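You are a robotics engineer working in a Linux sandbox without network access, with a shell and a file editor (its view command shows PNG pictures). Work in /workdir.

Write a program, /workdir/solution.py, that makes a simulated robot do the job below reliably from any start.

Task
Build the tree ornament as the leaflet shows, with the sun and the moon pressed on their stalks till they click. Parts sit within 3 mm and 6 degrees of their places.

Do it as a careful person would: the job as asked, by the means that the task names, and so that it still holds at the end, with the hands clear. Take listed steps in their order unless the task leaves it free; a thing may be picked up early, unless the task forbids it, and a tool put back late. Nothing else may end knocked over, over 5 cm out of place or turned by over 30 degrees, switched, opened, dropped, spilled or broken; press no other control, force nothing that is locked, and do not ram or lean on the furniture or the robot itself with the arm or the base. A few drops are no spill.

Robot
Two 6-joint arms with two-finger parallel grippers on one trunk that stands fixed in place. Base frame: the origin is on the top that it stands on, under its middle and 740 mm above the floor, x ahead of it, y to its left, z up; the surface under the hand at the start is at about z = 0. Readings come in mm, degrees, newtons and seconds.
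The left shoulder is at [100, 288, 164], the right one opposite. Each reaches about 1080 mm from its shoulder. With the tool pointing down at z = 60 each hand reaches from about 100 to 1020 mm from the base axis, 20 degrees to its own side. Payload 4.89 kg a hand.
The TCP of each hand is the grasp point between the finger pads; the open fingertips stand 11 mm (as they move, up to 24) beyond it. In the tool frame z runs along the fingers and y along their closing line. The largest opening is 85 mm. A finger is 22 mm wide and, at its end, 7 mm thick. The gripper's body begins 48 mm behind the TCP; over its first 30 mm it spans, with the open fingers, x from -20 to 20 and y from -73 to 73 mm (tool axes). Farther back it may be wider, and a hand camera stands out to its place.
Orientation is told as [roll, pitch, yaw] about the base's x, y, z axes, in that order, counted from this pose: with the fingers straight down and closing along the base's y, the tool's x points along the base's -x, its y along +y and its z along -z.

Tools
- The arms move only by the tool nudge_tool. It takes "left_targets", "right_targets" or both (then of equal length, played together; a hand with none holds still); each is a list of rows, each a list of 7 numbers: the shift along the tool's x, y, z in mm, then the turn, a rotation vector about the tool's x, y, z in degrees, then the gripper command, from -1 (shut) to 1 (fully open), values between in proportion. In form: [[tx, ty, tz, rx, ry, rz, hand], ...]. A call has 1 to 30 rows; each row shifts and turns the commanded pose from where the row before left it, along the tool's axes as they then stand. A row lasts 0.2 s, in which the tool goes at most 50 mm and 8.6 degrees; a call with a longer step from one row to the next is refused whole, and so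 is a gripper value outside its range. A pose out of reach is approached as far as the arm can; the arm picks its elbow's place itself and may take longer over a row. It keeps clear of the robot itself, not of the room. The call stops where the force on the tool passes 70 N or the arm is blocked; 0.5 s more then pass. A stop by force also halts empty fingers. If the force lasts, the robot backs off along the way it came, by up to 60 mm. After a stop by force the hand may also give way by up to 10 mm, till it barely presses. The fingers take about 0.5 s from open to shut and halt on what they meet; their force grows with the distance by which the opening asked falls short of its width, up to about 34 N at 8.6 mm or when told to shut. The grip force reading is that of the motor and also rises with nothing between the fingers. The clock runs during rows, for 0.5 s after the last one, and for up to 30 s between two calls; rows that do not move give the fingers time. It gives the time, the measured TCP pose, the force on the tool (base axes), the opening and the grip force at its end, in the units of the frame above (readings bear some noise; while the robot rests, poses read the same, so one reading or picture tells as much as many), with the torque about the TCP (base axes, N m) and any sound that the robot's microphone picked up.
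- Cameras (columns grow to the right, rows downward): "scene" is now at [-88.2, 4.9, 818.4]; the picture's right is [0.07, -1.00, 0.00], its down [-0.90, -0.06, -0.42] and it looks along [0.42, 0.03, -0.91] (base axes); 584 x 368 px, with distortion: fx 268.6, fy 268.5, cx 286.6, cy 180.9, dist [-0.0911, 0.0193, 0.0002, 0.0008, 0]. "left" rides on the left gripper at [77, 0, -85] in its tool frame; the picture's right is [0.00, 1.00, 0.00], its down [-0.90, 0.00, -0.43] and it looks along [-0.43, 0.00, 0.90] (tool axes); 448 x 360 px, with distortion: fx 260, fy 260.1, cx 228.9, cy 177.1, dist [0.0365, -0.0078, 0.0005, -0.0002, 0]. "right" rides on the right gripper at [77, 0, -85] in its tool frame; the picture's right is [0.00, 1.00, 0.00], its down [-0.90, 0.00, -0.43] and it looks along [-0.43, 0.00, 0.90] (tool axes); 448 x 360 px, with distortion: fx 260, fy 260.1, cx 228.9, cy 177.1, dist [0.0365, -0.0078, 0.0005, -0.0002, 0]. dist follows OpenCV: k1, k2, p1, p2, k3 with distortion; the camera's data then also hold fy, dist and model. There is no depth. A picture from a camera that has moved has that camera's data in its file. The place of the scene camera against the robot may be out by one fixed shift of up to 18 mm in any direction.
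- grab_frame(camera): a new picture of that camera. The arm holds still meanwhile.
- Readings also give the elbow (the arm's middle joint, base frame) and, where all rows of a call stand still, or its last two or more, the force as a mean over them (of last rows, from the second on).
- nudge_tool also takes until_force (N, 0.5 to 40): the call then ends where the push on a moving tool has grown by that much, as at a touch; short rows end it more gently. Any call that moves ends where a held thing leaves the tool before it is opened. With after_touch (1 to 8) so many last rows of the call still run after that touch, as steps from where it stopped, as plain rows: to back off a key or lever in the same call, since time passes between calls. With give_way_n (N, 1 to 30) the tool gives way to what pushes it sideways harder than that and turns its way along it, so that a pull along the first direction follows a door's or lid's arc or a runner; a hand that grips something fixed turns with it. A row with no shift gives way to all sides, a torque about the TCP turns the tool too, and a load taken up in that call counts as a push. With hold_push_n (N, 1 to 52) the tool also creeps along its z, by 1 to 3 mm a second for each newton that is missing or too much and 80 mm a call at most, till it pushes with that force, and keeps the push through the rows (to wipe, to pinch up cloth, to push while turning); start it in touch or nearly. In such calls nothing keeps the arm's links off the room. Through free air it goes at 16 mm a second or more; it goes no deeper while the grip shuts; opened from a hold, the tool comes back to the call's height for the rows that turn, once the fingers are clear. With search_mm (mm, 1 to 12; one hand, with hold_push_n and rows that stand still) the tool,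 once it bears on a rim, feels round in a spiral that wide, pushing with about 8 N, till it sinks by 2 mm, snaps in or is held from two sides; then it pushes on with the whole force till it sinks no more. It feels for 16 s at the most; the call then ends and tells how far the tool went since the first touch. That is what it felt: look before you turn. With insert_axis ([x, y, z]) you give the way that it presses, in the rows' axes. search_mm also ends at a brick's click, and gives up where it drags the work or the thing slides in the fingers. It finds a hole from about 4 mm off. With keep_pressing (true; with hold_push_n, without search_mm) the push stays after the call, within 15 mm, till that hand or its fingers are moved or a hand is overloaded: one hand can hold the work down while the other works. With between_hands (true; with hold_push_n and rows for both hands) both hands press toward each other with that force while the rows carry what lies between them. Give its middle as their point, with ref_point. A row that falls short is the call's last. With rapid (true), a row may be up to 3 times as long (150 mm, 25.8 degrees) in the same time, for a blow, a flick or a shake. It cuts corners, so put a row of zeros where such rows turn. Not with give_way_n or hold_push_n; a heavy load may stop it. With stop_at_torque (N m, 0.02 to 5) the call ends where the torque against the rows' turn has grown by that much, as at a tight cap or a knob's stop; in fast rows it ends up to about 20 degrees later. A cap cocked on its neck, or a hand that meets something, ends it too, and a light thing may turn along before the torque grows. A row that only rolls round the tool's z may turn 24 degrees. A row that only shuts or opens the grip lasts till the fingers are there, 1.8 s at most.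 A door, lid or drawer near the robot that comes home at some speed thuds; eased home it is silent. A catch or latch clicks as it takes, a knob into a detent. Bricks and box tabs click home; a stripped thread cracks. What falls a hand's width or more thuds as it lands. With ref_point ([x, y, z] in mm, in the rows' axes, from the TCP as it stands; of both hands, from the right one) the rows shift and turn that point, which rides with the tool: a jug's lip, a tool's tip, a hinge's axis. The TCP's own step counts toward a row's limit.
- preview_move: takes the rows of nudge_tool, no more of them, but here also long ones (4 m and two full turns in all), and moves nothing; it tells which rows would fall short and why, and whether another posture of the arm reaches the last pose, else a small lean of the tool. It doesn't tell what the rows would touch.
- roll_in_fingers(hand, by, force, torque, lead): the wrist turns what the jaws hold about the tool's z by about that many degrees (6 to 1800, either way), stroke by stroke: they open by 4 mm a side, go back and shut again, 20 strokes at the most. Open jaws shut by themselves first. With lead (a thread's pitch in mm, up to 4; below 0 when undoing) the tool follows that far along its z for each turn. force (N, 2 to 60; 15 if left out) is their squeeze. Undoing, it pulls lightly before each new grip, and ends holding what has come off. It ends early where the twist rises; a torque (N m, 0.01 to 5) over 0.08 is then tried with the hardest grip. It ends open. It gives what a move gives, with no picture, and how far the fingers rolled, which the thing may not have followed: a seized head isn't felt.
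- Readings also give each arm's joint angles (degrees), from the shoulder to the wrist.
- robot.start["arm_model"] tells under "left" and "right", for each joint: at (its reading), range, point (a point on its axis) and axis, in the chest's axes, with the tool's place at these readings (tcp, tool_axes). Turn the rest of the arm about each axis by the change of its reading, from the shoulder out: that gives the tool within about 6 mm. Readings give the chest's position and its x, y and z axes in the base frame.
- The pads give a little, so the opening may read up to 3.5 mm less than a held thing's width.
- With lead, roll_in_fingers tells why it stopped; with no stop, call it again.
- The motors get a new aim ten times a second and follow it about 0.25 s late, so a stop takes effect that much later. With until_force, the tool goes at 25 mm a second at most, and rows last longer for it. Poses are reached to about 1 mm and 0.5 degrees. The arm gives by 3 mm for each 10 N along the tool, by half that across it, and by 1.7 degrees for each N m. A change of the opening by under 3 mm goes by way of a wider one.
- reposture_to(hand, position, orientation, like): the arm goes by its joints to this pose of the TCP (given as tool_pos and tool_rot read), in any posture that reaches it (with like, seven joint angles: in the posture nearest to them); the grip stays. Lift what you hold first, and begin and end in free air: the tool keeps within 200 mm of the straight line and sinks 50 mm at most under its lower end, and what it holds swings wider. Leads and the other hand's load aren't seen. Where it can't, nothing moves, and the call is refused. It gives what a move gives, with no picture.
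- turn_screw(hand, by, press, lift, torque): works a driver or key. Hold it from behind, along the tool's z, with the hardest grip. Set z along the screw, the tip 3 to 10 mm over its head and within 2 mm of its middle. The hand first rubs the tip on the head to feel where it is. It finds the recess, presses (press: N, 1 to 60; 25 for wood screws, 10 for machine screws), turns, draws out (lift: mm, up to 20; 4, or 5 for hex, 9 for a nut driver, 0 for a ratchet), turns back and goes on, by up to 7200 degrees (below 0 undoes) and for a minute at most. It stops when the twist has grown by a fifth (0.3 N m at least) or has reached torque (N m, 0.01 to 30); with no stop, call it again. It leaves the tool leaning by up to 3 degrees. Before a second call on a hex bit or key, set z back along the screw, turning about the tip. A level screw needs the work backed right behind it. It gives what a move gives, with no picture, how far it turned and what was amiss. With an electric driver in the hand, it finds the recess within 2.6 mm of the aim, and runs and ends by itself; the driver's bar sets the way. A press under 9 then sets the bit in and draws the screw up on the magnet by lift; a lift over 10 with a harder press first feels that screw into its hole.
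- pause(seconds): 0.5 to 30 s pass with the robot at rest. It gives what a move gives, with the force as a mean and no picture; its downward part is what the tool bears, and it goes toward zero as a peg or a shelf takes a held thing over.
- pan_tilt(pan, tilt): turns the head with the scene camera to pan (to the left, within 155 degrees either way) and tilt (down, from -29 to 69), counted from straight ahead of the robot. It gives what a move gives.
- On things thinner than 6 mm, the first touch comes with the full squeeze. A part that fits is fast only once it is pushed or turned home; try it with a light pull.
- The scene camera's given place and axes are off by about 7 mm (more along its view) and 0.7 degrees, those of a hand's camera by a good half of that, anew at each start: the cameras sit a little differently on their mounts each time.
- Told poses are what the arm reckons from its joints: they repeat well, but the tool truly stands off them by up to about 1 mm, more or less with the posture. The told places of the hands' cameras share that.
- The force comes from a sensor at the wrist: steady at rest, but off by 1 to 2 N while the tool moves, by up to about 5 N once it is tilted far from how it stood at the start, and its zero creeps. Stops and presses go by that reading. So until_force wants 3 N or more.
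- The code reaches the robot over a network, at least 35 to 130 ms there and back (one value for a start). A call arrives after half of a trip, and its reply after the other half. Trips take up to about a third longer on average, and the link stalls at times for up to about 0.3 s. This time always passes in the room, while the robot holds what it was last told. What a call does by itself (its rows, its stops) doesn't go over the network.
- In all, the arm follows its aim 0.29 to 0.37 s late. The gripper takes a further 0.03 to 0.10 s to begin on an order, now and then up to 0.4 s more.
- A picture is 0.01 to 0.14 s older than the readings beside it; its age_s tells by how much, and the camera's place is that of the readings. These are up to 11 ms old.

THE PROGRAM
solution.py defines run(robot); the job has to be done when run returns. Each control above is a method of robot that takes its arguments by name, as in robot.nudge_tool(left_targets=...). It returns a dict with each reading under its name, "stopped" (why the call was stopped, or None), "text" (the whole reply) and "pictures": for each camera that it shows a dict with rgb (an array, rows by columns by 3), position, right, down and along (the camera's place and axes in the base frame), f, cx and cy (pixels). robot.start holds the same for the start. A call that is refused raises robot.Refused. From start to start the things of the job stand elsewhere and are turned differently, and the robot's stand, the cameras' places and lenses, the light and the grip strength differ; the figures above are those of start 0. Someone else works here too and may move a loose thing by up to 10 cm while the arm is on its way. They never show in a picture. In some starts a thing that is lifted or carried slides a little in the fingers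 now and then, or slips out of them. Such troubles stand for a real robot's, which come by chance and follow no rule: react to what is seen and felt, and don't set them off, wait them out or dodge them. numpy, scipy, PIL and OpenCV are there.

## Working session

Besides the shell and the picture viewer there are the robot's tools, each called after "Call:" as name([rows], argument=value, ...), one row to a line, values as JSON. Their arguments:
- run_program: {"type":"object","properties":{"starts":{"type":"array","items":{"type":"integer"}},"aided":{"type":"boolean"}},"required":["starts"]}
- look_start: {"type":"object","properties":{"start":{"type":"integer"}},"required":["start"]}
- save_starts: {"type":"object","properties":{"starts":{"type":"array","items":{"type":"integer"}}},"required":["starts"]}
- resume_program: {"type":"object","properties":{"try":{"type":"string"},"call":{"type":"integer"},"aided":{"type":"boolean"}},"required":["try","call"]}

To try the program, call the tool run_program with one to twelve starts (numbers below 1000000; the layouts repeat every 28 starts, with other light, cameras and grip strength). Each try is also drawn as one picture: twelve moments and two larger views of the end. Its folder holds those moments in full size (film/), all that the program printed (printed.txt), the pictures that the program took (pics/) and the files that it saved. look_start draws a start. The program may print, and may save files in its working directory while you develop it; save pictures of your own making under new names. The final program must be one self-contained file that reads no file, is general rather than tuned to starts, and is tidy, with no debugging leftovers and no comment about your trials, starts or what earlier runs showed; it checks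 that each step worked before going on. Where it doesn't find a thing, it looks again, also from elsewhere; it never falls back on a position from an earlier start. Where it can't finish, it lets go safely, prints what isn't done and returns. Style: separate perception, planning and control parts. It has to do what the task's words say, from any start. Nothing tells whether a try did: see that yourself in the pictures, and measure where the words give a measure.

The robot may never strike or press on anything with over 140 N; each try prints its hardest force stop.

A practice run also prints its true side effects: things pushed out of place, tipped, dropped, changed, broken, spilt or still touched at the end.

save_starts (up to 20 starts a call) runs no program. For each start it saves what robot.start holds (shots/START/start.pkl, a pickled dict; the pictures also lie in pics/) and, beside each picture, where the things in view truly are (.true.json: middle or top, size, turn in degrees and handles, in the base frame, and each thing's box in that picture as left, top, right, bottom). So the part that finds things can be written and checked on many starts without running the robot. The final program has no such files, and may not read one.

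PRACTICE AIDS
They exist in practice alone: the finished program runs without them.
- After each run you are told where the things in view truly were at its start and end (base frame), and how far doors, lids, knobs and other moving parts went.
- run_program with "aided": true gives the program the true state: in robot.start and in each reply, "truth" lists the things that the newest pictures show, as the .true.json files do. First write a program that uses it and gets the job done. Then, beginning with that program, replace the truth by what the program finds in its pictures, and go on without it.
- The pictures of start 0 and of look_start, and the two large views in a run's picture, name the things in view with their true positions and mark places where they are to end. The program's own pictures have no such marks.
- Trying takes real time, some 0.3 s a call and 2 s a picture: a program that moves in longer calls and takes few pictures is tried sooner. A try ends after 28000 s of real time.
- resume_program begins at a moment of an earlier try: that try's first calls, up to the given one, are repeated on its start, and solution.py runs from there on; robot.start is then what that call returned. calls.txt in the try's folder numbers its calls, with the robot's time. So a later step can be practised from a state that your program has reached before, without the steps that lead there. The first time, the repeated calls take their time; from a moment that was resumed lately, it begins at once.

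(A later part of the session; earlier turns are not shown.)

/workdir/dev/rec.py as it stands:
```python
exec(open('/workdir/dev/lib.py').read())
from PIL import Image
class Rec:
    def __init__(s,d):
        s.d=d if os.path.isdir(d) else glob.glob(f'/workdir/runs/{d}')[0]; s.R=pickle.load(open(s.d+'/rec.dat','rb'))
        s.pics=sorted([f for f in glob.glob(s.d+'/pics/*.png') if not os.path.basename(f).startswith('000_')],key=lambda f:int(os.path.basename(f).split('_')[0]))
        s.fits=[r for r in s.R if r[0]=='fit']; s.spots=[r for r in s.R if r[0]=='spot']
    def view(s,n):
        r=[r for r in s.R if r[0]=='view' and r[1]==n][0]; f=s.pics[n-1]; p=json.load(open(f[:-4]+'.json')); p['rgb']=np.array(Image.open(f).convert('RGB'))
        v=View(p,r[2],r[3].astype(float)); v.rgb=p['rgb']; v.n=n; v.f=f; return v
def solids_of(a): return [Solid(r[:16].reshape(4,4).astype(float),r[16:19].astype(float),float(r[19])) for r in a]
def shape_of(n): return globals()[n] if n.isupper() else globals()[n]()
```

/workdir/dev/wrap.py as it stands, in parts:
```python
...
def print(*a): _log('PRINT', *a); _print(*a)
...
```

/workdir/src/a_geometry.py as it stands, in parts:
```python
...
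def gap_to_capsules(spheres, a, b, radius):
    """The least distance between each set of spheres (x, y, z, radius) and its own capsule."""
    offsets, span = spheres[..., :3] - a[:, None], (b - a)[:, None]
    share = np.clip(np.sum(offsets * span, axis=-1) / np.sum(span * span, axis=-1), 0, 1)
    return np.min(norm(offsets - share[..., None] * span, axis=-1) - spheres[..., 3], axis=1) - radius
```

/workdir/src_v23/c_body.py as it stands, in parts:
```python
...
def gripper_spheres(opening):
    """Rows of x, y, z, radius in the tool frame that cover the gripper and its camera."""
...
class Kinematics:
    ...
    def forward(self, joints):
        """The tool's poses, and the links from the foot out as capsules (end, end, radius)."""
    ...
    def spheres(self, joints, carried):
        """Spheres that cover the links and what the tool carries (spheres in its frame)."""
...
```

```bash
cd /workdir && wc -l src/*.py && cat dev/t52.py && cat dev/build.sh && cat src/c_body.py
```

```text
  176 src/a_geometry.py
  386 src/b_kit.py
  108 src/c_body.py
  269 src/d_perception.py
  216 src/e_planning.py
  151 src/f_control.py
  385 src/g_job.py
 1691 total
exec(open('/workdir/dev/rec.py').read())
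R=Rec('027_start116')
f=[r for r in R.fits if r[1]==213][0]; print(f[2]); so=solids_of(f[6])
for n in f[2]:
    v=R.view(n); C=shift(CAMERA_PLACE); C[:3,:3]=np.c_[[0,1,0],[-.903,0,-.43],[-.43,0,.903]]; tool=v.told@inv(C)
    K=KIN['right']; j=K.inverse(tool)[0]; print(v.f,place(tool),z_axis(tool),j)
    for (a,b,r) in K.forward(j)[1][3:]:
        P=np.linspace(a[0],b[0],30); d=np.array([s.distance(P)-r for s in so]); i,k=np.unravel_index(d.argmin(),d.shape); print('  ',a[0].round(),b[0].round(),r,'gap',d.min().round(1),'at',k,place(so[i].pose).round(),so[i].half)
#!/bin/bash
cd /workdir; python - "$@" <<'P'
import glob,sys
s='\n\n\n'.join(open(f).read().strip('\n') for f in sorted(glob.glob('src/*.py')))+'\n'
if sys.argv[1:]!=['final']: s+=open('dev/wrap.py').read()+''.join(open(f).read() for f in sys.argv[1:])
compile(s,'x','exec'); open('solution.py','w').write(s); print(s.count('\n'),'lines')
P
# ======================================================================================
# The robot's body
# ======================================================================================

HANDS = ("right", "left")
POINTING_DOWN = turn(Y, 180)
WIDE_OPEN = 85.0
CAMERA_PLACE = np.array([77.0, 0, -85])
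CLEAR_SIGHT = unit(np.array([-0.30, 0, 0.95]))      # a line of sight that passes the fingers
MAST = [capsule((0, 0, -20), (0, 0, 25), 52), capsule((0, 0, 40), (0, 0, 70), 42),
        block((-120, -28, 85), (76, 28, 112)), capsule((0, 0, 100), (-165, 0, 800), 22),
        block((-200, -60, 760), (-40, 60, 900))]


def fingertip(opening):
    """How far the fingertips stand beyond the TCP."""
    return np.sqrt(57.0 ** 2 - (opening / 2 - 5) ** 2) - 32.2


def gripper_spheres(opening):
    """Rows of x, y, z, radius in the tool frame that cover the gripper and its camera."""
    pad, tip = opening / 2, fingertip(opening)
    knuckle = np.linspace((pad + 22, tip - 52), (55 + opening / 14, tip - 95), 4)
    finger = [(x, pad + 3.7, tip - 3, 4) for x in (-8, 0, 8)]
    finger += [(x, pad + 6.7, tip - back, 7.5) for x in (-5, 5) for back in (12, 21, 30, 39)]
    finger += [(x, y, z, 12.5) for x in (-7, 7) for y, z in [(pad + 9, tip - 50), *knuckle]]
    body = [(0, y, -70, 22) for y in (-22, 0, 22)] + [(0, 0, z, 41) for z in (-114, -140, -170)]
    fittings = [(79, 0, -97, 24), (52, 0, -115, 13), (-40, 0, -102, 28)]
    return np.vstack([finger, np.array(finger) * (1, -1, 1, 1), body, fittings])


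class Kinematics:
    """One six-joint arm in its elbow-up posture. All methods work on arrays of postures."""
    UPPER_ARM, FOREARM, WRIST_SIDE, WRIST, HAND = 425.0, 392.0, 134.0, 100.0, 242.0
    SPHERES = (2, 4, 4, 10, 4, 12, 5, 5, 4)     # how many cover each link
    LOW = np.array([-120.0, -85, 15, -20, 22, -171])
    HIGH = np.array([130.0, 100, 157, 215, 158, 171])

    def __init__(self, hand, readings):
        self.side = 1 if hand == "right" else -1
        self.shoulder = np.add(readings["arm_model"][hand]["point"][0], readings["chest position"])

    def _wrist_frame(self, heading, pitch, roll):
        return turn(Z, heading) @ turn(Y, pitch) @ turn(X, roll) @ POINTING_DOWN

    def _on_housing(self, joints, points):
        """Where points of the drum at the upper arm's root are; their y runs along its axis."""
        pan, lift = np.atleast_2d(joints).T[:2]
        return apply(shift(self.shoulder) @ turn(Z, self.side * pan) @ turn(Y, lift), points * (1, self.side, 1))

    def keels(self, joints):
        """Points on the two edges under that drum, which pass just over the shortest parts."""
        return self._on_housing(joints, np.array([(x, y, -65.5) for x in (-25, 25) for y in range(155, 206, 5)]))

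    def forward(self, joints):
        """The tool's poses, and the links from the foot out as capsules (end, end, radius)."""
        pan, lift, elbow, bend, twist, spin = np.atleast_2d(joints).T
        heading = turn(Z, self.side * pan)
        inward = self.side * heading[:, :3, 1]
        upper, fore, link = (z_axis(heading @ turn(Y, angle))
                             for angle in (lift, lift + elbow, lift + elbow - bend + 90))
        shoulder = np.broadcast_to(self.shoulder, inward.shape)
        knee = shoulder + self.UPPER_ARM * upper
        cuff = knee + self.FOREARM * fore
        wrist = cuff + self.WRIST_SIDE * inward + self.WRIST * link
        tool = self._wrist_frame(self.side * pan, lift + elbow - bend, self.side * (90 - twist))
        tool = shift(wrist + self.HAND * z_axis(tool)) @ tool @ turn(Z, self.side * spin)
        links = [(shoulder - 150 * Z, shoulder - 105 * Z, 76),
                 (shoulder - 100 * Z, shoulder + 20 * Z, 60),
                 (shoulder + 38 * inward, shoulder + 158 * inward, 60),
                 (shoulder + 138 * inward, knee + 138 * inward, 50),
                 (knee + 27 * inward, knee + 147 * inward, 55),
                 (knee + 7 * inward, cuff + 7 * inward, 38),
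                 (cuff - 13 * inward, cuff + 127 * inward, 40),
                 (wrist - 120 * link, wrist, 40),
                 (wrist - 20 * z_axis(tool), wrist + 60 * z_axis(tool), 40)]
        return tool, links

    def inverse(self, tools):
        """Joint angles for the tool's poses, and which of them the joints allow."""
        tools = np.reshape(tools, (-1, 4, 4))
        x, y, z = (place(tools) - self.HAND * z_axis(tools) - self.shoulder).T
        out = np.sqrt(np.maximum(x * x + y * y - self.WRIST_SIDE ** 2, 0))
        heading = np.degrees(np.arctan2(y, x) - self.side * np.arctan2(self.WRIST_SIDE, out))
        along = z_axis(turn(Z, -heading) @ tools)
        roll = np.degrees(np.arcsin(np.clip(along[:, 1], -1, 1)))
        pitch = np.arctan2(-along[:, 0], -along[:, 2])
        reach, height = out - self.WRIST * np.cos(pitch), z + self.WRIST * np.sin(pitch)
        a, b = self.UPPER_ARM, self.FOREARM
        elbow = np.arccos(np.clip((reach ** 2 + height ** 2 - a * a - b * b) / (2 * a * b), -1, 1))
        lift = np.arctan2(reach, height) - np.arctan2(b * np.sin(elbow), a + b * np.cos(elbow))
        lift, elbow, pitch = np.degrees([lift, elbow, pitch])
        rest = inv(self._wrist_frame(heading, pitch, roll)) @ tools
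        spin = np.degrees(np.arctan2(rest[:, 1, 0], rest[:, 0, 0]))
        joints = np.c_[self.side * heading, lift, elbow, lift + elbow - pitch,
                       90 - self.side * roll, self.side * spin]
        ahead_of_mast = x + self.shoulder[0] > -50
        return joints, ahead_of_mast & (out > 70) & np.all((joints > self.LOW) & (joints < self.HIGH), axis=1)

    def spheres(self, joints, carried):
        """Spheres that cover the links and what the tool carries (spheres in its frame)."""
        tool, links = self.forward(joints)
        groups = [(np.linspace(a, b, count, axis=1), radius) for (a, b, radius), count in zip(links, self.SPHERES)]
        groups.insert(3, (self._on_housing(joints, ring(38, 12)[0][:, (0, 2, 1)] + 187 * Y), 19))
        groups.append((apply(tool, carried[:, :3]), carried[:, 3]))
        return np.hstack([np.insert(centres, 3, radii, axis=2) for centres, radii in groups])
```

```bash
cd /workdir && cat src/e_planning.py
```

```text
# ======================================================================================
# Planning
# ======================================================================================

REST = np.array([-8.0, -15, 95, 80, 90, 0])     # joint angles that keep an arm out of the way
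ALOFT = np.array([60.0, -25, 75, 50, 90, 0])    # the same with its shoulder drawn back from the table
FREE_GAP, WORK_GAP, TOUCH_GAP = 12.0, 1.5, 0.2  # the room kept on the way, at a part, and at a fallen part
HOVER = 28.0                                    # how high over its seat's rim a part waits
RUN_UP = 15.0                                   # how much higher the empty fingers wait
FINGER_ROOM = 8.0                               # how much wider than a part the fingers open
MEETING_PLACE = np.array([330.0, 0, 380])       # where one hand shows a part to the other
BACK_OFF = shift(-35 * Z)                       # how a hand leaves a part that the other has taken
GRASP_GRADES = (0, 1), (1, 8), (8, None)        # ranges of kinds: upright, crosswise, awkward
ATTITUDES = leaning(ALL_ROUND, range(-96, 97, 12))


def tilt(tools):
    return angle_between(z_axis(tools), -Z)


def drawn_back(tools, distance):
    """Tool poses moved upward, but square to the closing line, so that open fingers pass a part."""
    closing = tools[..., :3, 1]
    return shift(distance * unit(Z - closing[..., 2:] * closing)) @ tools


def working_gripper(width):
    """Spheres that cover the gripper as it shuts on a part or lets it go."""
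    return np.unique(np.vstack([gripper_spheres(width + room) for room in (0, FINGER_ROOM)]), axis=0)


@dataclass
class Grasp:
    tool: np.ndarray
    width: float        # of the part between the fingers
    rise: float         # how far the tool is drawn back with it
    crosswise: bool


class Planner:
    """Chooses poses and ways for one arm among solids, while the other arm stands still."""
    SELF_GAP = 25.0         # the robot lets no arm come nearer to itself
    TRAVEL_COSTS = np.array([0.12, 0.03, 0.03, 0.05, 0.05, 0.04])       # for each degree of each joint

    def __init__(self, kinematics, joints, solids, other_arm, bias):
        self.kinematics, self.joints, self.solids = kinematics, joints, solids + MAST
        self.bias = bias        # a cost for turning the hand's camera that way; it also shifts a display
        self.other_arm = other_arm.copy()
        self.other_arm[other_arm[:, 3] < 13, 3] -= self.SELF_GAP - 2        # but its fingers may be neared

    def room(self, joints, carried):
        """The least gap that the arm and what it carries leave, in each posture."""
        spheres = self.kinematics.spheres(joints, carried)[:, sum(Kinematics.SPHERES[:2]):]
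        centres, radii = spheres[..., :3], spheres[..., 3]
        links = self.kinematics.forward(joints)[1]
        wrist_and_hand = spheres[:, -len(carried) - sum(Kinematics.SPHERES[6:]):]
        own = [gap_to_capsules(wrist_and_hand, *link) for link in links[:4]]
        forearm = gap_to_capsules(spheres[:, -len(carried):], *links[5])
        distances, nearest = KDTree(self.other_arm[:, :3]).query(centres, k=3)
        other = (distances - self.other_arm[nearest, 3] - radii[..., None]).min(axis=(1, 2))
        keels = 10 * gap_to(self.solids, self.kinematics.keels(joints), 0)      # they run true and need little room
        itself = np.min([*own, other], axis=0) - self.SELF_GAP
        return np.min([gap_to(self.solids, centres, radii), keels, itself, forearm], axis=0)

    def ranked(self, tools, costs, carried, gap, rise=0.0):
        """The cheapest few tool poses, in order, that keep the gap as they are drawn back by the
        rise. Travel and tightness add to the costs."""
        joints, allowed = self.kinematics.inverse(tools)
        costs = costs + np.abs(joints - self.joints) @ self.TRAVEL_COSTS + tools[:, :3, 0] @ self.bias
        costs[~allowed] = np.inf
        order = np.argsort(costs)[:np.isfinite(costs).sum()]
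        prices = np.full(len(tools), np.inf)
        for first in range(0, len(order), 200):
            live = order[first:first + 200]
            least = np.full(len(live), np.inf)
            for height in np.linspace(0, rise, 1 + int(np.ceil(rise / 14))):
                joints, allowed = self.kinematics.inverse(drawn_back(tools[live], height))
                least = np.minimum(least, self.room(joints, carried) * allowed)
                live, least = live[least >= gap], least[least >= gap]
            prices[live] = costs[live] + 30 * gap / least
            if np.isfinite(prices).sum() >= 10:
                break
        return tools[np.argsort(prices)[:min(20, np.isfinite(prices).sum())]]

    def cheapest(self, *choice):
        for tool in self.ranked(*choice):
            return tool
        raise Setback("there is no room for the hand")

    @staticmethod
    def _facing(points, axis, targets, directions, attitudes=ATTITUDES):
        """Tool poses that bring points of the tool frame to targets, and by how many degrees an
        axis of that frame then misses the nearest of the directions."""
        tools = np.reshape(shift(targets)[..., None, :, :] @ attitudes @ shift(-points)[..., None, :, :], (-1, 4, 4))
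        return tools, angle_between(tools[:, None, :3, :3] @ axis, directions).min(axis=1)

    def viewpoint(self, points, directions, distance, carried, screens):
        """A tool pose whose camera sees the points from about that far off, in one of the directions."""
        distances = distance + np.array([0, 50, 110])
        tools, misses = self._facing(CAMERA_PLACE + np.outer(distances, CLEAR_SIGHT), -CLEAR_SIGHT,
                                     points.mean(axis=0), directions)
        unseen = hidden(screens, apply(tools, [CAMERA_PLACE]), points).mean(axis=1)
        costs = misses + 0.1 * tilt(tools) + 0.2 * np.repeat(distances, len(ATTITUDES)) + 80 * unseen
        lowest = np.min(apply(tools, carried[:, :3])[..., 2] - carried[:, 3], axis=1)
        return self.cheapest(tools, np.where((misses < 75) & (lowest > 65), costs, np.inf), carried, FREE_GAP)

    def display(self, shape, grip, carried):
        """A tool pose that shows a held part to the other hand, and the direction to see it from:
        a ball from below the fingertips, any other part from the side."""
        across = self.kinematics.side * Y
        middle, where = apply(grip, [shape.middle]), MEETING_PLACE - 40 * across + 3 * self.bias
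        if isinstance(shape, Ball):
            sideways = np.vstack([ATTITUDES @ turn(Z, spin) for spin in (90, -90)])
            tools, misses = self._facing(middle, Z, where, across, sideways)
            tool = self.cheapest(tools, misses - tilt(tools) / 4, carried, FREE_GAP)
            return tool, z_axis(tool)
        tools, misses = self._facing(middle, Y, where, np.array([across, -across]))
        return self.cheapest(tools, misses + 0.3 * tilt(tools), carried, FREE_GAP), across

    def offerings(self, grip, carried):
        """Tool poses, the best first, that hold a part crosswise and about upright for the other hand."""
        places = MEETING_PLACE + np.array([(0, 0, -110), (-40, 0, -50), (0, 0, 10)])
        uprights = shift(places)[:, None, None] @ turn(Z, ALL_ROUND)[:, None]
        tools = np.reshape(uprights @ inv(grip) @ turn(Z, (0, -12, 12)), (-1, 4, 4))
        costs = angle_between(z_axis(tools), X + self.kinematics.side * Y) + angle_between(z_axis(tools @ grip), Z)
        can_back_off = self.kinematics.inverse(tools @ BACK_OFF)[1]
        return self.ranked(tools, np.where(can_back_off, costs, np.inf), carried, FREE_GAP)

    def placement(self, shape, grip, width, seats):
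        """The best tool pose that holds a part in a seat (or in one of several), or None."""
        tools = np.reshape(seats[..., None, :, :] @ turn(Z, shape.turns) @ inv(grip), (-1, 4, 4))
        costs = np.where(tilt(tools) < 47, tilt(tools), np.inf)
        return next(iter(self.ranked(tools, costs, working_gripper(width), WORK_GAP, shape.depth + HOVER)), None)

    def _rise(self, shape, pose):
        """How far a part has to be lifted to come well clear of what it stands in or leans on."""
        heights = np.arange(HOLE_DEPTH, 150, 2)
        centres, radii = apply(raised(pose, heights[:, None] + 6), shape.spheres[:, :3]), shape.spheres[:, 3]
        return HOVER + heights[np.argmax(gap_to(self.solids, centres, radii) > 0)]

    def grasp(self, shape, pose, seat, kinds):
        """The best grasp on a part within a range of kinds, or None. One that can also seat it comes first."""
        rise = self._rise(shape, pose)
        for kind, (width, tips) in islice(enumerate(shape.grasps(pose)), *kinds):
            tools = tips[(tilt(tips) < 70) & (np.abs(tips[:, 2, 1]) < 0.65)] @ shift(-fingertip(width) * Z)
            aside, _, beyond = apply(inv(tools) @ pose, [shape.middle])[:, 0].T
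            costs = angle_between(z_axis(tools), -z_axis(pose)) + 0.3 * tilt(tools) + 2 * beyond + np.abs(aside)
            tools = self.ranked(tools, costs, working_gripper(width), TOUCH_GAP if kind else WORK_GAP, rise + RUN_UP)
            if len(tools):
                seating = (tool for tool in tools if self.placement(shape, inv(tool) @ pose, width, seat) is not None)
                return Grasp(next(seating, tools[0]), width, rise, crosswise=kind > 0)
        return None

    def set_down(self, ball, grip, spots):
        """A tool pose that sets a ball on one of the spots with its flat as far down as may be."""
        tools, leans = self._facing(place(grip), z_axis(grip), spots, Z)
        heights = ball.radius * np.cos(np.maximum(np.arccos(ball.flat / ball.radius) - np.radians(leans), 0))
        crowding = 1500 / np.maximum(gap_to(self.solids, spots[:, None] + 70 * Z, 0), 1)
        costs = leans + np.repeat(crowding, len(ATTITUDES))
        costs[(tilt(tools) > 65) | (leans > angle_between(z_axis(grip), -Z) + 1)] = np.inf
        return self.cheapest(raised(tools, heights[:, None]), costs, working_gripper(ball.width), WORK_GAP, HOVER)

    def route(self, tool, carried):
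        """Tool poses, one for each row, that lead round all obstacles to a pose."""
        ends = np.vstack([self.joints, self.kinematics.inverse(tool)[0]])
        stops = self._stops(ends)
        nodes = np.vstack([ends, stops[self.room(stops, carried) > FREE_GAP / 3]])
        for gap in (FREE_GAP, FREE_GAP / 3, WORK_GAP):
            legs = self._shortest_way(nodes, carried, gap)
            if legs:
                return self._paced(*map(np.concatenate, zip(*legs)))
        raise Setback("there is no clear way for the arm")

    def _stops(self, ends):
        """Postures that a way may pass: above and round both ends, and high over the table."""
        offsets = np.vstack([np.outer((30, 70, 130, 200, 300), Z), 120 * bearing(np.arange(0, 360, 72), 50)])
        beside, allowed = self.kinematics.inverse(shift(offsets)[:, None] @ self.kinematics.forward(ends)[0])
        high = np.array([[pan, *REST[1:5], spin] for pan in (*ends[:, 0], 15) for spin in ends[:, 5]])
        rocked = [high[:4] + (0, lift, -lift, 0, 0, 0) for lift in (14, -27)]       # these lift the keels
        return np.vstack([beside[allowed], high, *rocked, (ends + high[[0, 3]]) / 2])

    def _shortest_way(self, nodes, carried, gap):
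        """Postures and gaps along each leg from the first node to the second, or None. A leg is
        checked only when the shortest way wants it; next to a tight end it may be tight too."""
        hands = apply(self.kinematics.forward(nodes)[0], [0 * Z, -Kinematics.HAND * Z])
        lengths = norm(hands[:, None] - hands, axis=-1).max(axis=-1) + norm(nodes[:, None] - nodes, axis=-1) / 2 + 20
        end_gaps, legs = np.clip(self.room(nodes[:2], carried), (-np.inf, 0), WORK_GAP) - 1, {}
        while len(legs) < 250:
            totals, previous = dijkstra(lengths, indices=0, return_predecessors=True)
            if np.isinf(totals[1]):
                break
            way = [(previous[1], 1)]
            while way[0][0] != 0:
                way.insert(0, (previous[way[0][0]], way[0][0]))
            if all(leg in legs for leg in way):
                return [legs[leg] for leg in way]
            a, b = next(leg for leg in way if leg not in legs)
            joints = np.linspace(nodes[a], nodes[b], 2 + int(lengths[a, b] / 6))
            legs[a, b] = joints, self.room(joints, carried)
            near_ends = np.min(end_gaps + gap * norm(joints[:, None] - nodes[:2], axis=-1) / 24, axis=1)
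            if np.any(legs[a, b][1] < np.minimum(gap, near_ends)):
                lengths[a, b] = lengths[b, a] = np.inf
        return None

    def _paced(self, joints, gaps):
        """Rows along a way: short where it is tight and toward the end, since the arm lags."""
        tools = self.kinematics.forward(joints)[0]
        moved = norm(np.diff(apply(tools, [0 * Z, 100 * Z, CAMERA_PLACE]), axis=0), axis=-1).max(axis=1)
        turned = norm(rotation_vector(inv(tools[:-1]) @ tools[1:]), axis=1)
        to_go = np.cumsum(moved[::-1])[::-1]
        strides = np.minimum(np.clip(1.5 * gaps[1:], 10, 46), 6 + 0.7 * to_go)
        clock = np.r_[0, np.cumsum(np.maximum(moved / strides, turned / 8.3))]
        ticks = np.linspace(0, clock[-1], 2 + int(clock[-1]))[1:]
        return self.kinematics.forward(np.transpose([np.interp(ticks, clock, angles) for angles in joints.T]))[0]
```

```bash
cd /workdir && export OMP_NUM_THREADS=1 && cat >> dev/t52.py <<'E'
    c=gripper_spheres(85.); sp=K.spheres(j,c); links=K.forward(j)[1]
    print('  forearm self gap',gap_to_capsules(sp[:,-len(c):],*links[5]), 'w1',gap_to_capsules(sp[:,-len(c):],*links[6]))
E
python dev/t52.py; ls -d */027_start116 2>/dev/null; d=$(ls -d */027_start116); grep -n "leant" $d/log.txt | cut -c1-400; sed -n 205,218p $d/calls.txt | cut -c1-200
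```

```text
[52, 53]
/workdir/runs/027_start116/pics/244_right.png [339.91 -13.01 412.41] [ 0.26  0.96 -0.11] [[ 10.   -12.6  139.73 202.61  25.69 -13.39]]
   [  36. -284.  164.] [ -55. -300.  578.] 50 gap 97.0 at 0 [ 144. -191.   82.] [ 3.  18.2 12. ]
   [ -36. -409.  578.] [ -57. -291.  578.] 55 gap 219.3 at 29 [-82.   0. 450.] [  0.     0.   359.59]
   [ -33. -429.  578.] [ 275. -375.  342.] 38 gap 232.0 at 29 [ 239. -191.  110.] [ 3.   21.3  18.35]
   [ 279. -395.  342.] [ 254. -257.  342.] 40 gap 178.0 at 29 [ 239. -191.  110.] [ 3.   21.3  18.35]
   [ 248. -251.  322.] [ 278. -245.  439.] 40 gap 157.6 at 0 [ 239. -191.  110.] [ 3.   21.3  18.35]
   [ 273. -265.  441.] [ 293. -188.  432.] 40 gap 265.8 at 29 [ 334. -191.  110.] [ 3.   21.3  18.35]
  forearm self gap [139.41] w1 [46.05]
/workdir/runs/027_start116/pics/247_right.png [401.73   3.8  414.11] [-0.7   0.71 -0.1 ] [[  12.73   19.95   73.95   14.6    32.57 -170.97]]
   [  30. -285.  164.] [ 171. -253.  563.] 50 gap 102.4 at 0 [ 144. -191.   82.] [ 3.  18.2 12. ]
   [ 195. -362.  563.] [ 169. -245.  563.] 55 gap 286.3 at 29 [-120.    0.  830.] [80. 60. 70.]
   [ 200. -381.  563.] [ 581. -295.  537.] 38 gap 29.8 at 29 [ 942.   17. 1000.] [ 292.5 2000.  1000. ]
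   [ 586. -314.  537.] [ 555. -178.  537.] 40 gap 23.4 at 0 [ 942.   17. 1000.] [ 292.5 2000.  1000. ]
   [ 550. -172.  556.] [ 571. -167.  438.] 40 gap 37.9 at 29 [ 942.   17. 1000.] [ 292.5 2000.  1000. ]
   [ 586. -181.  440.] [ 529. -125.  432.] 40 gap 23.9 at 0 [ 942.   17. 1000.] [ 292.5 2000.  1000. ]
  forearm self gap [136.81] w1 [45.82]
runs/027_start116
262:211 425s r look_round.look_round.look [401.7   3.8 413.9] F [1.7 0.1 1.4] op 85.2 0.1  the right forearm leant on something, up to 23 N
263:213 430s r give_room.park.travel [ 452.1 -339.7  399.6] F [ 0.1  0.2 -0.5] op 85.2 0.1  the right forearm leant on something, up to 23 N
205 412.1 s nudge_tool
206 415.3 s nudge_tool
207 419.4 s nudge_tool
208 420.3 s nudge_tool
209 420.4 s grab_frame
210 424.1 s nudge_tool
211 425.0 s nudge_tool
212 425.1 s grab_frame
213 430.1 s nudge_tool
214 439.1 s nudge_tool
215 440.1 s nudge_tool
216 440.1 s grab_frame
217 441.8 s nudge_tool
218 444.4 s nudge_tool
```

```bash
cd /workdir && cat src/g_job.py
```

```text
# ======================================================================================
# The job
# ======================================================================================

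class Surveyor:
    """Takes the cameras where they are needed and keeps the world model true."""

    def __init__(self, rig, world):
        self.rig, self.world = rig, world
        self.sure_of_kit = False

    def fit(self, thing, views, *slacks, guesses=(), mount_slack=FIXED):
        """A thing's pose as the views show it. A fit in a wider slack wins only if it is clearly better."""
        solids = self.world.solids(thing) + MAST
        best, needed = None, thing.shape.agreement
        for slack in slacks:
            fits = [fit_outline(views, thing.shape, guess, slack, solids, mount_slack)
                    for guess in guesses or [thing.pose]]
            pose, agreement = max(fits, key=lambda fit: fit[1])
            if agreement > needed:
                best, needed = pose, agreement + 0.1
        if best is None:
            raise Setback(f"the {thing.name} is not where it was expected")
        return best

    def refine(self, thing, views, *slacks, **options):
        self.world.move(thing, self.fit(thing, views, *slacks, **options))

    def overviews(self):
        """Views of the table: the scene camera's, then the hand cameras' from one place after another."""
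        for arm in self.rig.arms:
            self.rig.park(arm)
        yield self.rig.view("scene")
        for arm in self.rig.arms:
            for x, y, azimuth in ((200, 330, 0), (430, 300, 180), (400, 60, 180), (90, 130, 0)):
                point = np.array([x, -arm.kinematics.side * y, BASE_TOP + 5])
                self.rig.give_room(arm)
                with suppress(Setback):
                    yield self.rig.look(arm, point[None], bearing(azimuth, 20), 330)

    def survey(self):
        """Finds the kit and the leaflet, and calibrates the cameras on the kit."""
        world, self.sure_of_kit = self.world, False
        self.rig.robot.pan_tilt(pan=0, tilt=66)
        overviews = self.overviews()
        scene = next(overviews)
        self.spot_large(world.leaflet, scene)
        if not any(self.spot_large(world.base, view) for view in chain([scene], overviews)):
            raise Setback("the ornament base was not found")
        if world.board.pose is None:
            world.move(world.board, world.base.pose)
        for arm in self.rig.arms:
            self.calibrate(arm)
        self.refine(world.board, [scene], FIXED, mount_slack=SCENE_MOUNT)
        self.rig.mounts["scene"] = scene.mount
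        self.spot_large(world.leaflet, scene)
        for part in world.parts:
            if part.pose is None:
                part.pose = next(iter(self.sightings(part, scene)), None)
        self.sure_of_kit = True

    def spot_large(self, thing, view):
        """Takes a rough pose for the base or the leaflet from a view. Returns whether it shows there."""
        poses = spot(view, thing.shape, MAST)
        partly_hidden = any(part.stands_in is thing for part in self.world.parts)
        if poses and not (partly_hidden and norm(place(poses[0] - thing.pose)) < 10):
            self.world.move(thing, poses[0])
        return bool(poses)

    def calibrate(self, arm):
        """Fits a hand camera's mount, the base's pose and the board's to views from several sides."""
        base, side = self.world.base, arm.kinematics.side
        self.rig.give_room(arm)
        views = [self.rig.look(arm, apply(base.pose, [45 * Z]), bearing(180, 20), 290)]
        self.spot_large(base, views[0])
        views += [self.rig.look(arm, apply(base.pose, [45 * Z]), bearing(side * azimuth, slant), 230)
                  for azimuth, slant in ((-100, 50), (170, 40), (70, 25))]
        self.refine(base, views, SPOTTED, mount_slack=HAND_MOUNT)
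        self.rig.mounts[arm.hand] = views[0].mount
        self.refine(self.world.board, views, MEASURED, 5 * SPOTTED, guesses=[self.world.board.pose, base.pose])

    def check_base(self, arm):
        """Corrects the base's pose from where a hand now is. If it has moved, a new survey is due."""
        base, expected = self.world.base, self.world.base.pose
        self.sure_of_kit = False
        self.refine(base, [self.rig.view(arm.hand)], MEASURED)
        self.sure_of_kit = norm(place(base.pose - expected)[:2]) < 2.2

    def check_unmoved(self, arm, part):
        """Makes sure, as far as a hand's camera now sees it, that a part still lies where it did."""
        view, solids = self.rig.view(arm.hand), self.world.solids(part) + MAST
        in_sight = len(view.visible_outline(part.shape, part.pose, solids)[0]) > 30
        if in_sight and fit_outline([view], part.shape, part.pose, MEASURED, solids)[1] < 0.8 * part.shape.agreement:
            raise Setback(f"the {part.name} is no longer where it was")

    def look_round(self, arm, part, directions, count, spacing=0):
        """Close views of a part from up to so many of the directions, that many degrees apart."""
        points = apply(part.pose, part.shape.spheres[:, :3])
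        distance = 160 + norm(np.ptp(points, axis=0)) / 3
        return self.rig.look_round(arm, points, directions, distance, count, spacing, part)

    def measure(self, arm, part, *slacks, **options):
        """Looks closely at a part from several sides and corrects its pose."""
        if part.is_loose_ball():
            views = self.look_round(arm, part, bearing(ALL_ROUND, 56), 3, 70)
        else:
            views = self.look_round(arm, part, part.shape.sightlines(part.pose), 2, 50)
        self.refine_part(part, views, *slacks, **options)

    def refine_part(self, part, views, *slacks, **options):
        """Corrects a part's pose from views. Returns whether they show which way round it is."""
        if not isinstance(part.shape, Ball):
            self.refine(part, views, *slacks, **options)
            return True
        self.refine(part, views, *(slack * (1, 1, 1, 0, 0, 0) for slack in slacks), **options)
        socket = find_socket(views, part.shape, place(part.pose), self.world.solids(part))
        if socket is not None:
            part.pose = shift(place(part.pose)) @ turn_onto(-Z, socket)
        return socket is not None

    def sightings(self, ball, view):
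        """Poses in which a view seems to show a ball lying."""
        return spot(view, ball.shape, self.world.solids(ball) + MAST, self.world.surface)

    def visit(self, part):
        """Measures a part with the nearer hand; a loose ball first from above, since it may have moved."""
        arm = self.rig.nearest_arm(place(part.pose))
        self.rig.give_room(arm)
        if part.is_loose_ball():
            poses = self.sightings(part, self.rig.look(arm, place(part.pose)[None], Z, 230, part))
            if not poses:
                raise Setback(f"the {part.name} is not where it was expected")
            if norm(place(poses[0] - part.pose)) > 6:
                part.pose = poses[0]
            self.measure(arm, part, LYING)
        elif part.stands_in is self.world.board:
            self.measure(arm, part, STANDING, DISTURBED)
        else:
            not_on_its_head = [pose for pose in part.shape.lookalikes(part.pose) if z_axis(pose) @ Z > -0.8]
            self.measure(arm, part, DISTURBED, 2 * DISTURBED, guesses=not_on_its_head)

    def search_round(self, part, centre):
        """Poses near a place in which views from high up show a long part, the likeliest first."""
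        world, shape, arm = self.world, part.shape, self.rig.nearest_arm(centre)
        self.rig.give_room(arm)
        views = self.rig.look_round(arm, np.array([[*centre[:2], 50]]), bearing(ALL_ROUND, 35), 300, 4, 35, part)
        solids = world.solids(part) + MAST
        known = [solid for thing in (world.leaflet, *world.parts) if thing is not part for solid in thing.solids()]
        homes = [home for home in (world.holder(part), world.seat(part)) if norm((place(home) - centre)[:2]) < 120]
        guesses = [*homes, *locate(views, shape, centre, solids, known)]
        fits = [fit_outline(views, shape, guess, DISTURBED, solids) for guess in guesses]
        fits.sort(key=lambda fit: -fit[1])
        return [pose for pose, agreement in fits if agreement > 0.85 * shape.agreement]

    def whereabouts(self, part):
        """Poses that a part may have: the last known one, then what looks at the whole table suggest."""
        board = self.world.board
        if part.pose is not None:
            part.last_place = place(part.pose)
            yield part.pose
        if part.stands_in is board:
            self.survey()
            yield part.pose
        if isinstance(part.shape, Ball):
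            for view in self.overviews():
                yield from self.sightings(part, view)
            return
        part.pose = self.world.holder(part)     # the arms keep clear of it there, in case it fell back
        for centre in (part.last_place, *apply(board.pose, World.SEARCH_SPOTS)):
            with suppress(Setback):
                yield from self.search_round(part, centre)

    def find(self, part):
        """Measures a part where it was last seen, or else searches the table for it."""
        for pose in self.whereabouts(part):
            last_known = part.pose, part.clicked, part.stands_in
            if pose is not part.pose:
                part.pose, part.clicked, part.stands_in = pose, False, None
            with suppress(Setback):
                return self.visit(part)
            part.pose, part.clicked, part.stands_in = last_known
        self.sure_of_kit = False
        raise Setback(f"the {part.name} was not found")

    def inspect_grip(self, arm):
        """Shows a held part to the other hand's camera to learn how it sits in the fingers."""
        part, other = arm.load, self.rig.other(arm)
        tool, front = self.rig.planner(arm).display(part.shape, arm.grip, arm.carried())
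        self.rig.travel(arm, tool)
        slid = [shift(slide * z_axis(tool)) @ part.pose for slide in range(-4, 33, 4)]
        part.pose = slid[len(slid) // 3]
        views = self.look_round(other, part, front + np.outer((0.65, -0.65), tool[:3, 0]), 2)
        self.rig.give_room(arm)
        slack = DISTURBED if isinstance(part.shape, Ball) else DISPLAYED
        arm.sure_of_grip = self.refine_part(part, views, slack / 3, slack, 3 * slack, guesses=slid)
        seen = inv(arm.pose) @ part.pose
        under_a_pad = turn(X, 90)       # where a ball's socket is if it does not show
        arm.grip = shift(place(seen) * (1, 0, 1)) @ (attitude(seen) if arm.sure_of_grip else under_a_pad)


class Builder:
    """Takes each part to its seat and sees that it sits there."""
    ATTEMPTS = 12

    def __init__(self, robot):
        self.world = World()
        self.rig = Rig(robot, self.world)
        self.surveyor = Surveyor(self.rig, self.world)
        self.troubles = Setback, robot.Refused

    def take(self, arm, part, grasp):
        """Takes a part from above, from where it lies or stands or out of the other hand, and lifts it."""
        giver, tool = self.rig.other(arm), grasp.tool
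        arm.asked_opening = grasp.width + FINGER_ROOM
        self.rig.travel(arm, drawn_back(tool, grasp.rise + RUN_UP))
        if part.is_loose_ball():
            self.surveyor.check_unmoved(arm, part)
        try:
            if arm.line(drawn_back(tool, 12), 8, until_force=8) or arm.line(tool, 4, until_force=8):
                raise Setback(f"the fingers met something on their way to the {part.name}")
            if grasp.crosswise:
                arm.line(drawn_back(tool, -3), 1, until_force=4)        # down to what it lies on
            arm.shut_on(part, grasp)
            arm.sure_of_grip = self.world.stands_true(part) and not giver.load
            if giver.load:
                giver.release()
                giver.line(giver.pose @ BACK_OFF, 8)
        finally:
            arm.draw_back(grasp.rise)

    def pick(self, part):
        """Takes a part with the nearer arm, unless the farther one has a better grasp. Returns that arm."""
        shape, seat, near = part.shape, self.world.seat(part), self.rig.nearest_arm(place(part.pose))
        far = self.rig.other(near)
        for kinds, (arm, posture) in product(GRASP_GRADES, ((near, REST), (far, REST), (far, ALOFT))):
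            grasp = self.rig.planner(arm, part, other_at=posture).grasp(shape, part.pose, seat, kinds)
            if grasp:
                self.rig.give_room(arm, posture)
                if arm is not near:
                    planned_for = part.pose
                    self.surveyor.measure(arm, part, MEASURED)
                    grasp.tool = shift(place(part.pose - planned_for)) @ grasp.tool
                self.take(arm, part, grasp)
                return arm
        raise Setback(f"no hand can get at the {part.name}")

    def hand_over(self, giver):
        """Passes a part that was taken crosswise to the other hand, upright. Returns that arm."""
        part, shape, taker = giver.load, giver.load.shape, self.rig.other(giver)

        def takeover(offer):
            planner = self.rig.planner(taker, part, other_at=giver.kinematics.inverse(offer)[0])
            return planner.grasp(shape, offer @ giver.grip, self.world.seat(part), GRASP_GRADES[0])

        offers = self.rig.planner(giver).offerings(giver.grip, giver.carried())
        offer, grasp = next(filter(takeover, offers), None), None
        if offer is not None:
            self.rig.travel(giver, offer)
            with suppress(Setback):
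                self.surveyor.measure(taker, part, DISTURBED, 3 * DISTURBED, guesses=shape.lookalikes(part.pose))
                giver.grip = inv(giver.pose) @ part.pose
                grasp = takeover(giver.pose)
        if not grasp:
            self.rig.give_room(giver)
            self.set_down(giver)
            raise Setback(f"the {taker.hand} hand cannot take over the {part.name}")
        self.take(taker, part, grasp)
        self.rig.give_room(taker)
        return taker

    def insert(self, arm, tool):
        """Lowers a held part into its seat by touch, and lets it go there."""
        part, shape = arm.load, arm.load.shape
        in_seat = inv(self.world.seat(part)) @ tool
        self.rig.travel(arm, raised(tool, shape.depth + HOVER))
        arm.line(raised(tool, shape.depth + HOVER), 4)
        self.surveyor.check_base(arm)
        tool = self.world.seat(part) @ in_seat
        arm.sure_of_grip = False
        try:
            self.push_home(arm, tool)
            arm.release()
            part.pose = self.world.seat(part)
        finally:
            arm.line(raised(tool, shape.depth + HOVER) if arm.load else drawn_back(arm.pose, 60), 10)

    @staticmethod
    def push_home(arm, tool):
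        """Goes down to a tool pose till the held part bears in its seat; a ball, till it clicks."""
        part, shape = arm.load, arm.load.shape

        def stuck():
            return not part.clicked and place(arm.pose - tool)[2] > min(0.55 * shape.depth, 8)

        arm.line(raised(tool, shape.depth + 12), 4, until_force=6)
        touched = arm.line(raised(tool, -10), 3 if shape.depth < 20 else 4, until_force=6)
        if stuck():
            arm.feel_for_hole(8)
        if stuck() or not (touched or part.clicked):
            raise Setback(f"the {part.name} did not go into its seat")
        if isinstance(shape, Ball) and not part.clicked:
            arm.line(raised(arm.pose, -8), 2, until_force=22)
            if not part.clicked:
                raise Setback(f"the {part.name} did not click")

    def set_down(self, arm):
        """Lets a held part go: a ball on a spare spot with its flat nearer the table, to be taken
        again; any other part in its holder, or lying if it is held crosswise."""
        part, planner = arm.load, self.rig.planner(arm)
        if isinstance(part.shape, Ball):
            tool = planner.set_down(part.shape, arm.grip, self.world.spare_spots())
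        else:
            places = self.world.resting_places(part, lying=arm.holds_crosswise())
            tool = planner.placement(part.shape, arm.grip, arm.load_width, places)
        if tool is None:
            raise Setback(f"there is no place for the {part.name}")
        self.rig.travel(arm, drawn_back(tool, HOLDER_HEIGHT + HOVER))
        arm.lower_and_release(HOLDER_HEIGHT + HOVER + (15 if arm.holds_crosswise() else 2))

    def deliver(self, arm):
        """Seats a held part and measures it there. One that cannot be seated as it is held is set down."""
        part = arm.load

        def placement():
            return self.rig.planner(arm).placement(part.shape, arm.grip, arm.load_width, self.world.seat(part))

        tool = placement()
        if tool is not None and not arm.sure_of_grip:
            self.surveyor.inspect_grip(arm)
            tool = placement()
        if tool is None:
            self.set_down(arm)
            raise Setback(f"the {part.name} has to be taken another way")
        self.insert(arm, tool)
        self.surveyor.measure(arm, part, INSERTED)

    def attempt(self, part):
        """Takes a part, from wherever it is now, to its seat."""
        if not self.surveyor.sure_of_kit:
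            self.surveyor.survey()
        arm = next((arm for arm in self.rig.arms if arm.load is part), None)
        if arm is None:
            self.surveyor.find(part)
            if self.world.sits(part):
                return
            arm = self.pick(part)
        self.deliver(self.hand_over(arm) if arm.holds_crosswise() else arm)
        if not self.world.sits(part):
            raise Setback(f"the {part.name} does not sit right")

    def mount(self, part):
        for count in range(self.ATTEMPTS):
            self.rig.bias = min(count, 2) * 5 * bearing(CHANCE.uniform(0, 360), 90)
            try:
                self.attempt(part)
            except self.troubles as trouble:
                print(f"Trying again: {trouble}.")
            else:
                part.stands_in = self.world.base
                return
        raise Setback(f"the {part.name} could not be seated")

    def clear_hands(self):
        """Sets down whatever is still held and takes both arms out of the way."""
        for arm in sorted(self.rig.arms, key=lambda arm: arm.load is not None):
            with suppress(*self.troubles):
                if arm.load:
                    self.set_down(arm)
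            with suppress(*self.troubles):
                if arm.load:
                    arm.lower_and_release(place(arm.pose)[2])
                self.rig.park(arm)


def run(robot):
    builder = Builder(robot)
    world = builder.world
    try:
        for part in world.parts:
            builder.mount(part)
    except Setback as setback:
        print(f"Giving up: {setback}.")
    builder.clear_hands()
    missing = [part.name for part in world.parts if part.stands_in is not world.base]
    print(f"Not done: {', '.join(missing)}." if missing else "The ornament is built.")
```

```bash
cd /workdir && sed -n 250,386p src/b_kit.py; ls runs/027_start116/film | head -20
```

```text
@dataclass(eq=False)
class Thing:
    name: str
    shape: Shape
    pose: np.ndarray = None     # None while its place is unknown

    def solids(self):
        return [] if self.pose is None else [solid.at(self.pose) for solid in self.shape.solids]


@dataclass(eq=False)
class Part(Thing):
    seat: np.ndarray = None     # where it belongs, in the frame of the ornament's base
    holder: np.ndarray = None   # where it comes from, in the frame of the board
    stalk: Thing = None         # what a ball is pressed on
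    stands_in: Thing = None     # the board till it is taken, the base once it is seated
    last_place: np.ndarray = None       # where a search for it begins
    clicked: bool = False

    def is_loose_ball(self):
        return isinstance(self.shape, Ball) and not self.clicked


def parts_in_order():
    """The parts in the order of the leaflet's steps."""
    def planted(name, shape, hole, holder):
        return Part(name, shape, seat=shift((*hole, BASE_TOP - HOLE_DEPTH)), holder=shift((*holder, BOARD_TOP)))

    def pinned(name, shape, stalk):
        return Part(name, shape, seat=stalk.seat @ shift((stalk.shape.shoulder + shape.flat) * Z), stalk=stalk)

    def crossed(name, shape, wood, holder):
        seat = wood.seat @ shift(HOLE_DEPTH * Z) @ turn(Z, 90)
        return Part(name, shape, seat=seat, holder=shift((*holder, BOARD_TOP)))

    long = planted("long stalk", LONG_STALK, SUN_HOLE, (-40, -295))
    short = planted("short stalk", SHORT_STALK, MOON_HOLE, (-40, 295))
    middle = planted("short wooden half", SHORT_WOOD, SHORT_SLOT, (-90, 210))
    right = planted("right wooden half", TALL_WOOD, RIGHT_SLOT, (5, 210))
    left = planted("left wooden half", TALL_WOOD, LEFT_SLOT, (100, 210))
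    return [short, long, pinned("moon", MOON, short), pinned("sun", SUN, long), middle, right, left,
            crossed("teal resin half", TEAL_RESIN, middle, (-90, -210)),
            crossed("left resin half", GREEN_RESIN, left, (5, -210)),
            crossed("right resin half", GREEN_RESIN, right, (100, -210))]


def table_grid(spacing):
    return np.mgrid[-150:800:spacing, -650:650:spacing, 0:1].reshape(3, -1).T


class World:
    """What is known about the things on the table."""
    TABLE = block((-2000, -2000, -100), (2000, 2000, 0))
    # In the board's frame: where parts can lie; the wall and the corner where other things are kept;
    # places where a ball can be set down, and where a long part can; places to look round for a lost part.
    WORK_AREA = block((-420, -530, -50), (410, 580, 150))
    OUT_OF_BOUNDS = [block((415, -2000, 0), (1000, 2000, 2000)), block((200, 320, 0), (415, 1000, 110))]
    SPARE_SPOTS = [(-25, 48, 0), (-25, -48, 0), (-115, 0, 0), (120, 100, 0), (120, -100, 0)]
    SPARE_STRIPS = [(-110, 0, BOARD_TOP), (110, 0, BOARD_TOP), (90, 420, 0), (90, -420, 0)]
    SEARCH_SPOTS = [(0, 190, 0), (0, -190, 0), (-170, 0, 0), (170, 0, 0), (60, 380, 0), (60, -380, 0)]

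    def __init__(self):
        self.board = Thing("parts board", Board())
        self.base = Thing("ornament base", Base())
        self.leaflet = Thing("leaflet", Leaflet())
        self.parts = parts_in_order()
        for part in self.parts:
            part.stands_in = None if part.holder is None else self.board

    def move(self, thing, pose):
        """Gives a thing a new pose. The parts that stand in it go along."""
        for part in self.parts:
            if part.stands_in is thing:
                part.pose = pose @ (part.holder if thing is self.board else inv(thing.pose) @ part.pose)
        thing.pose = pose

    def holder(self, part):
        return self.board.pose @ part.holder

    def seat(self, part):
        """Where a part belongs. A ball's seat follows the lean of its stalk."""
        seat = self.base.pose @ part.seat
        if part.stalk is None:
            return seat
        on_stalk = part.stalk.pose @ inv(part.stalk.seat) @ part.seat
        return raised(on_stalk, place(seat - on_stalk)[2])

    def sits(self, part):
        """Whether a part, as last measured, is in its seat."""
        seat = self.seat(part)
        offset = apply(part.pose - seat, [part.shape.middle])[0]
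        if isinstance(part.shape, Ball):
            return part.clicked and norm(offset) < 5
        return norm(offset[:2]) < 3.5 and offset[2] < 3 and angle_between(z_axis(part.pose), z_axis(seat)) < 6

    def solids(self, *without):
        things = [thing for thing in (self.board, self.base, self.leaflet, *self.parts) if thing not in without]
        fixtures = [part.shape.holder.at(part.holder) for part in self.parts if part.holder is not None]
        solids = [self.TABLE, *(solid for thing in things for solid in thing.solids())]
        if self.board.pose is not None:
            solids += [solid.at(self.board.pose) for solid in fixtures + self.OUT_OF_BOUNDS]
        return solids

    def surface(self, spacing):
        """A grid of points on the surfaces where a part can lie."""
        grid = table_grid(spacing)
        grid[:, 2] = self.ground(grid)
        inside = self.WORK_AREA.at(self.board.pose).distance(grid) == 0
        return grid[inside & (norm(grid, axis=1) > MAST_FOOT)]

    def stands_true(self, part):
        """Whether a part stands upright. A ball does if it lies as low as only its flat allows."""
        height = place(part.pose)[2] - self.ground(place(part.pose))
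        return z_axis(part.pose) @ Z > 0.98 and (part.stalk is None or height < place(part.shape.lying)[2])

    def spare_spots(self):
        spots = apply(self.board.pose, self.SPARE_SPOTS)
        return np.c_[spots[:, :2], self.ground(spots)]

    def resting_places(self, part, lying):
        """Where a long part can be left: standing in its holder, or lying just over a spare strip."""
        if not lying:
            return self.holder(part)
        strips = shift(self.SPARE_STRIPS)[:, None] @ turn(Z, (90, 270))
        return raised(self.board.pose @ strips @ part.shape.lying @ shift(-part.shape.middle), 15)

    def ground(self, points):
        """The height of the surface under each point."""
        heights = np.zeros(np.shape(points)[:-1])
        for solid in self.board.solids() + self.base.solids():
            over = np.all(np.abs(solid.local(points)[..., :2]) < solid.half[:2], axis=-1)
            heights = np.maximum(heights, over * (place(solid.pose)[2] + solid.half[2]))
        return heights


00_0s.png
01_31s.png
02_77s.png
03_140s.png
04_203s.png
05_281s.png
06_353s.png
07_466s.png
08_679s.png
09_850s.png
10_993s.png
11_1127s.png
```

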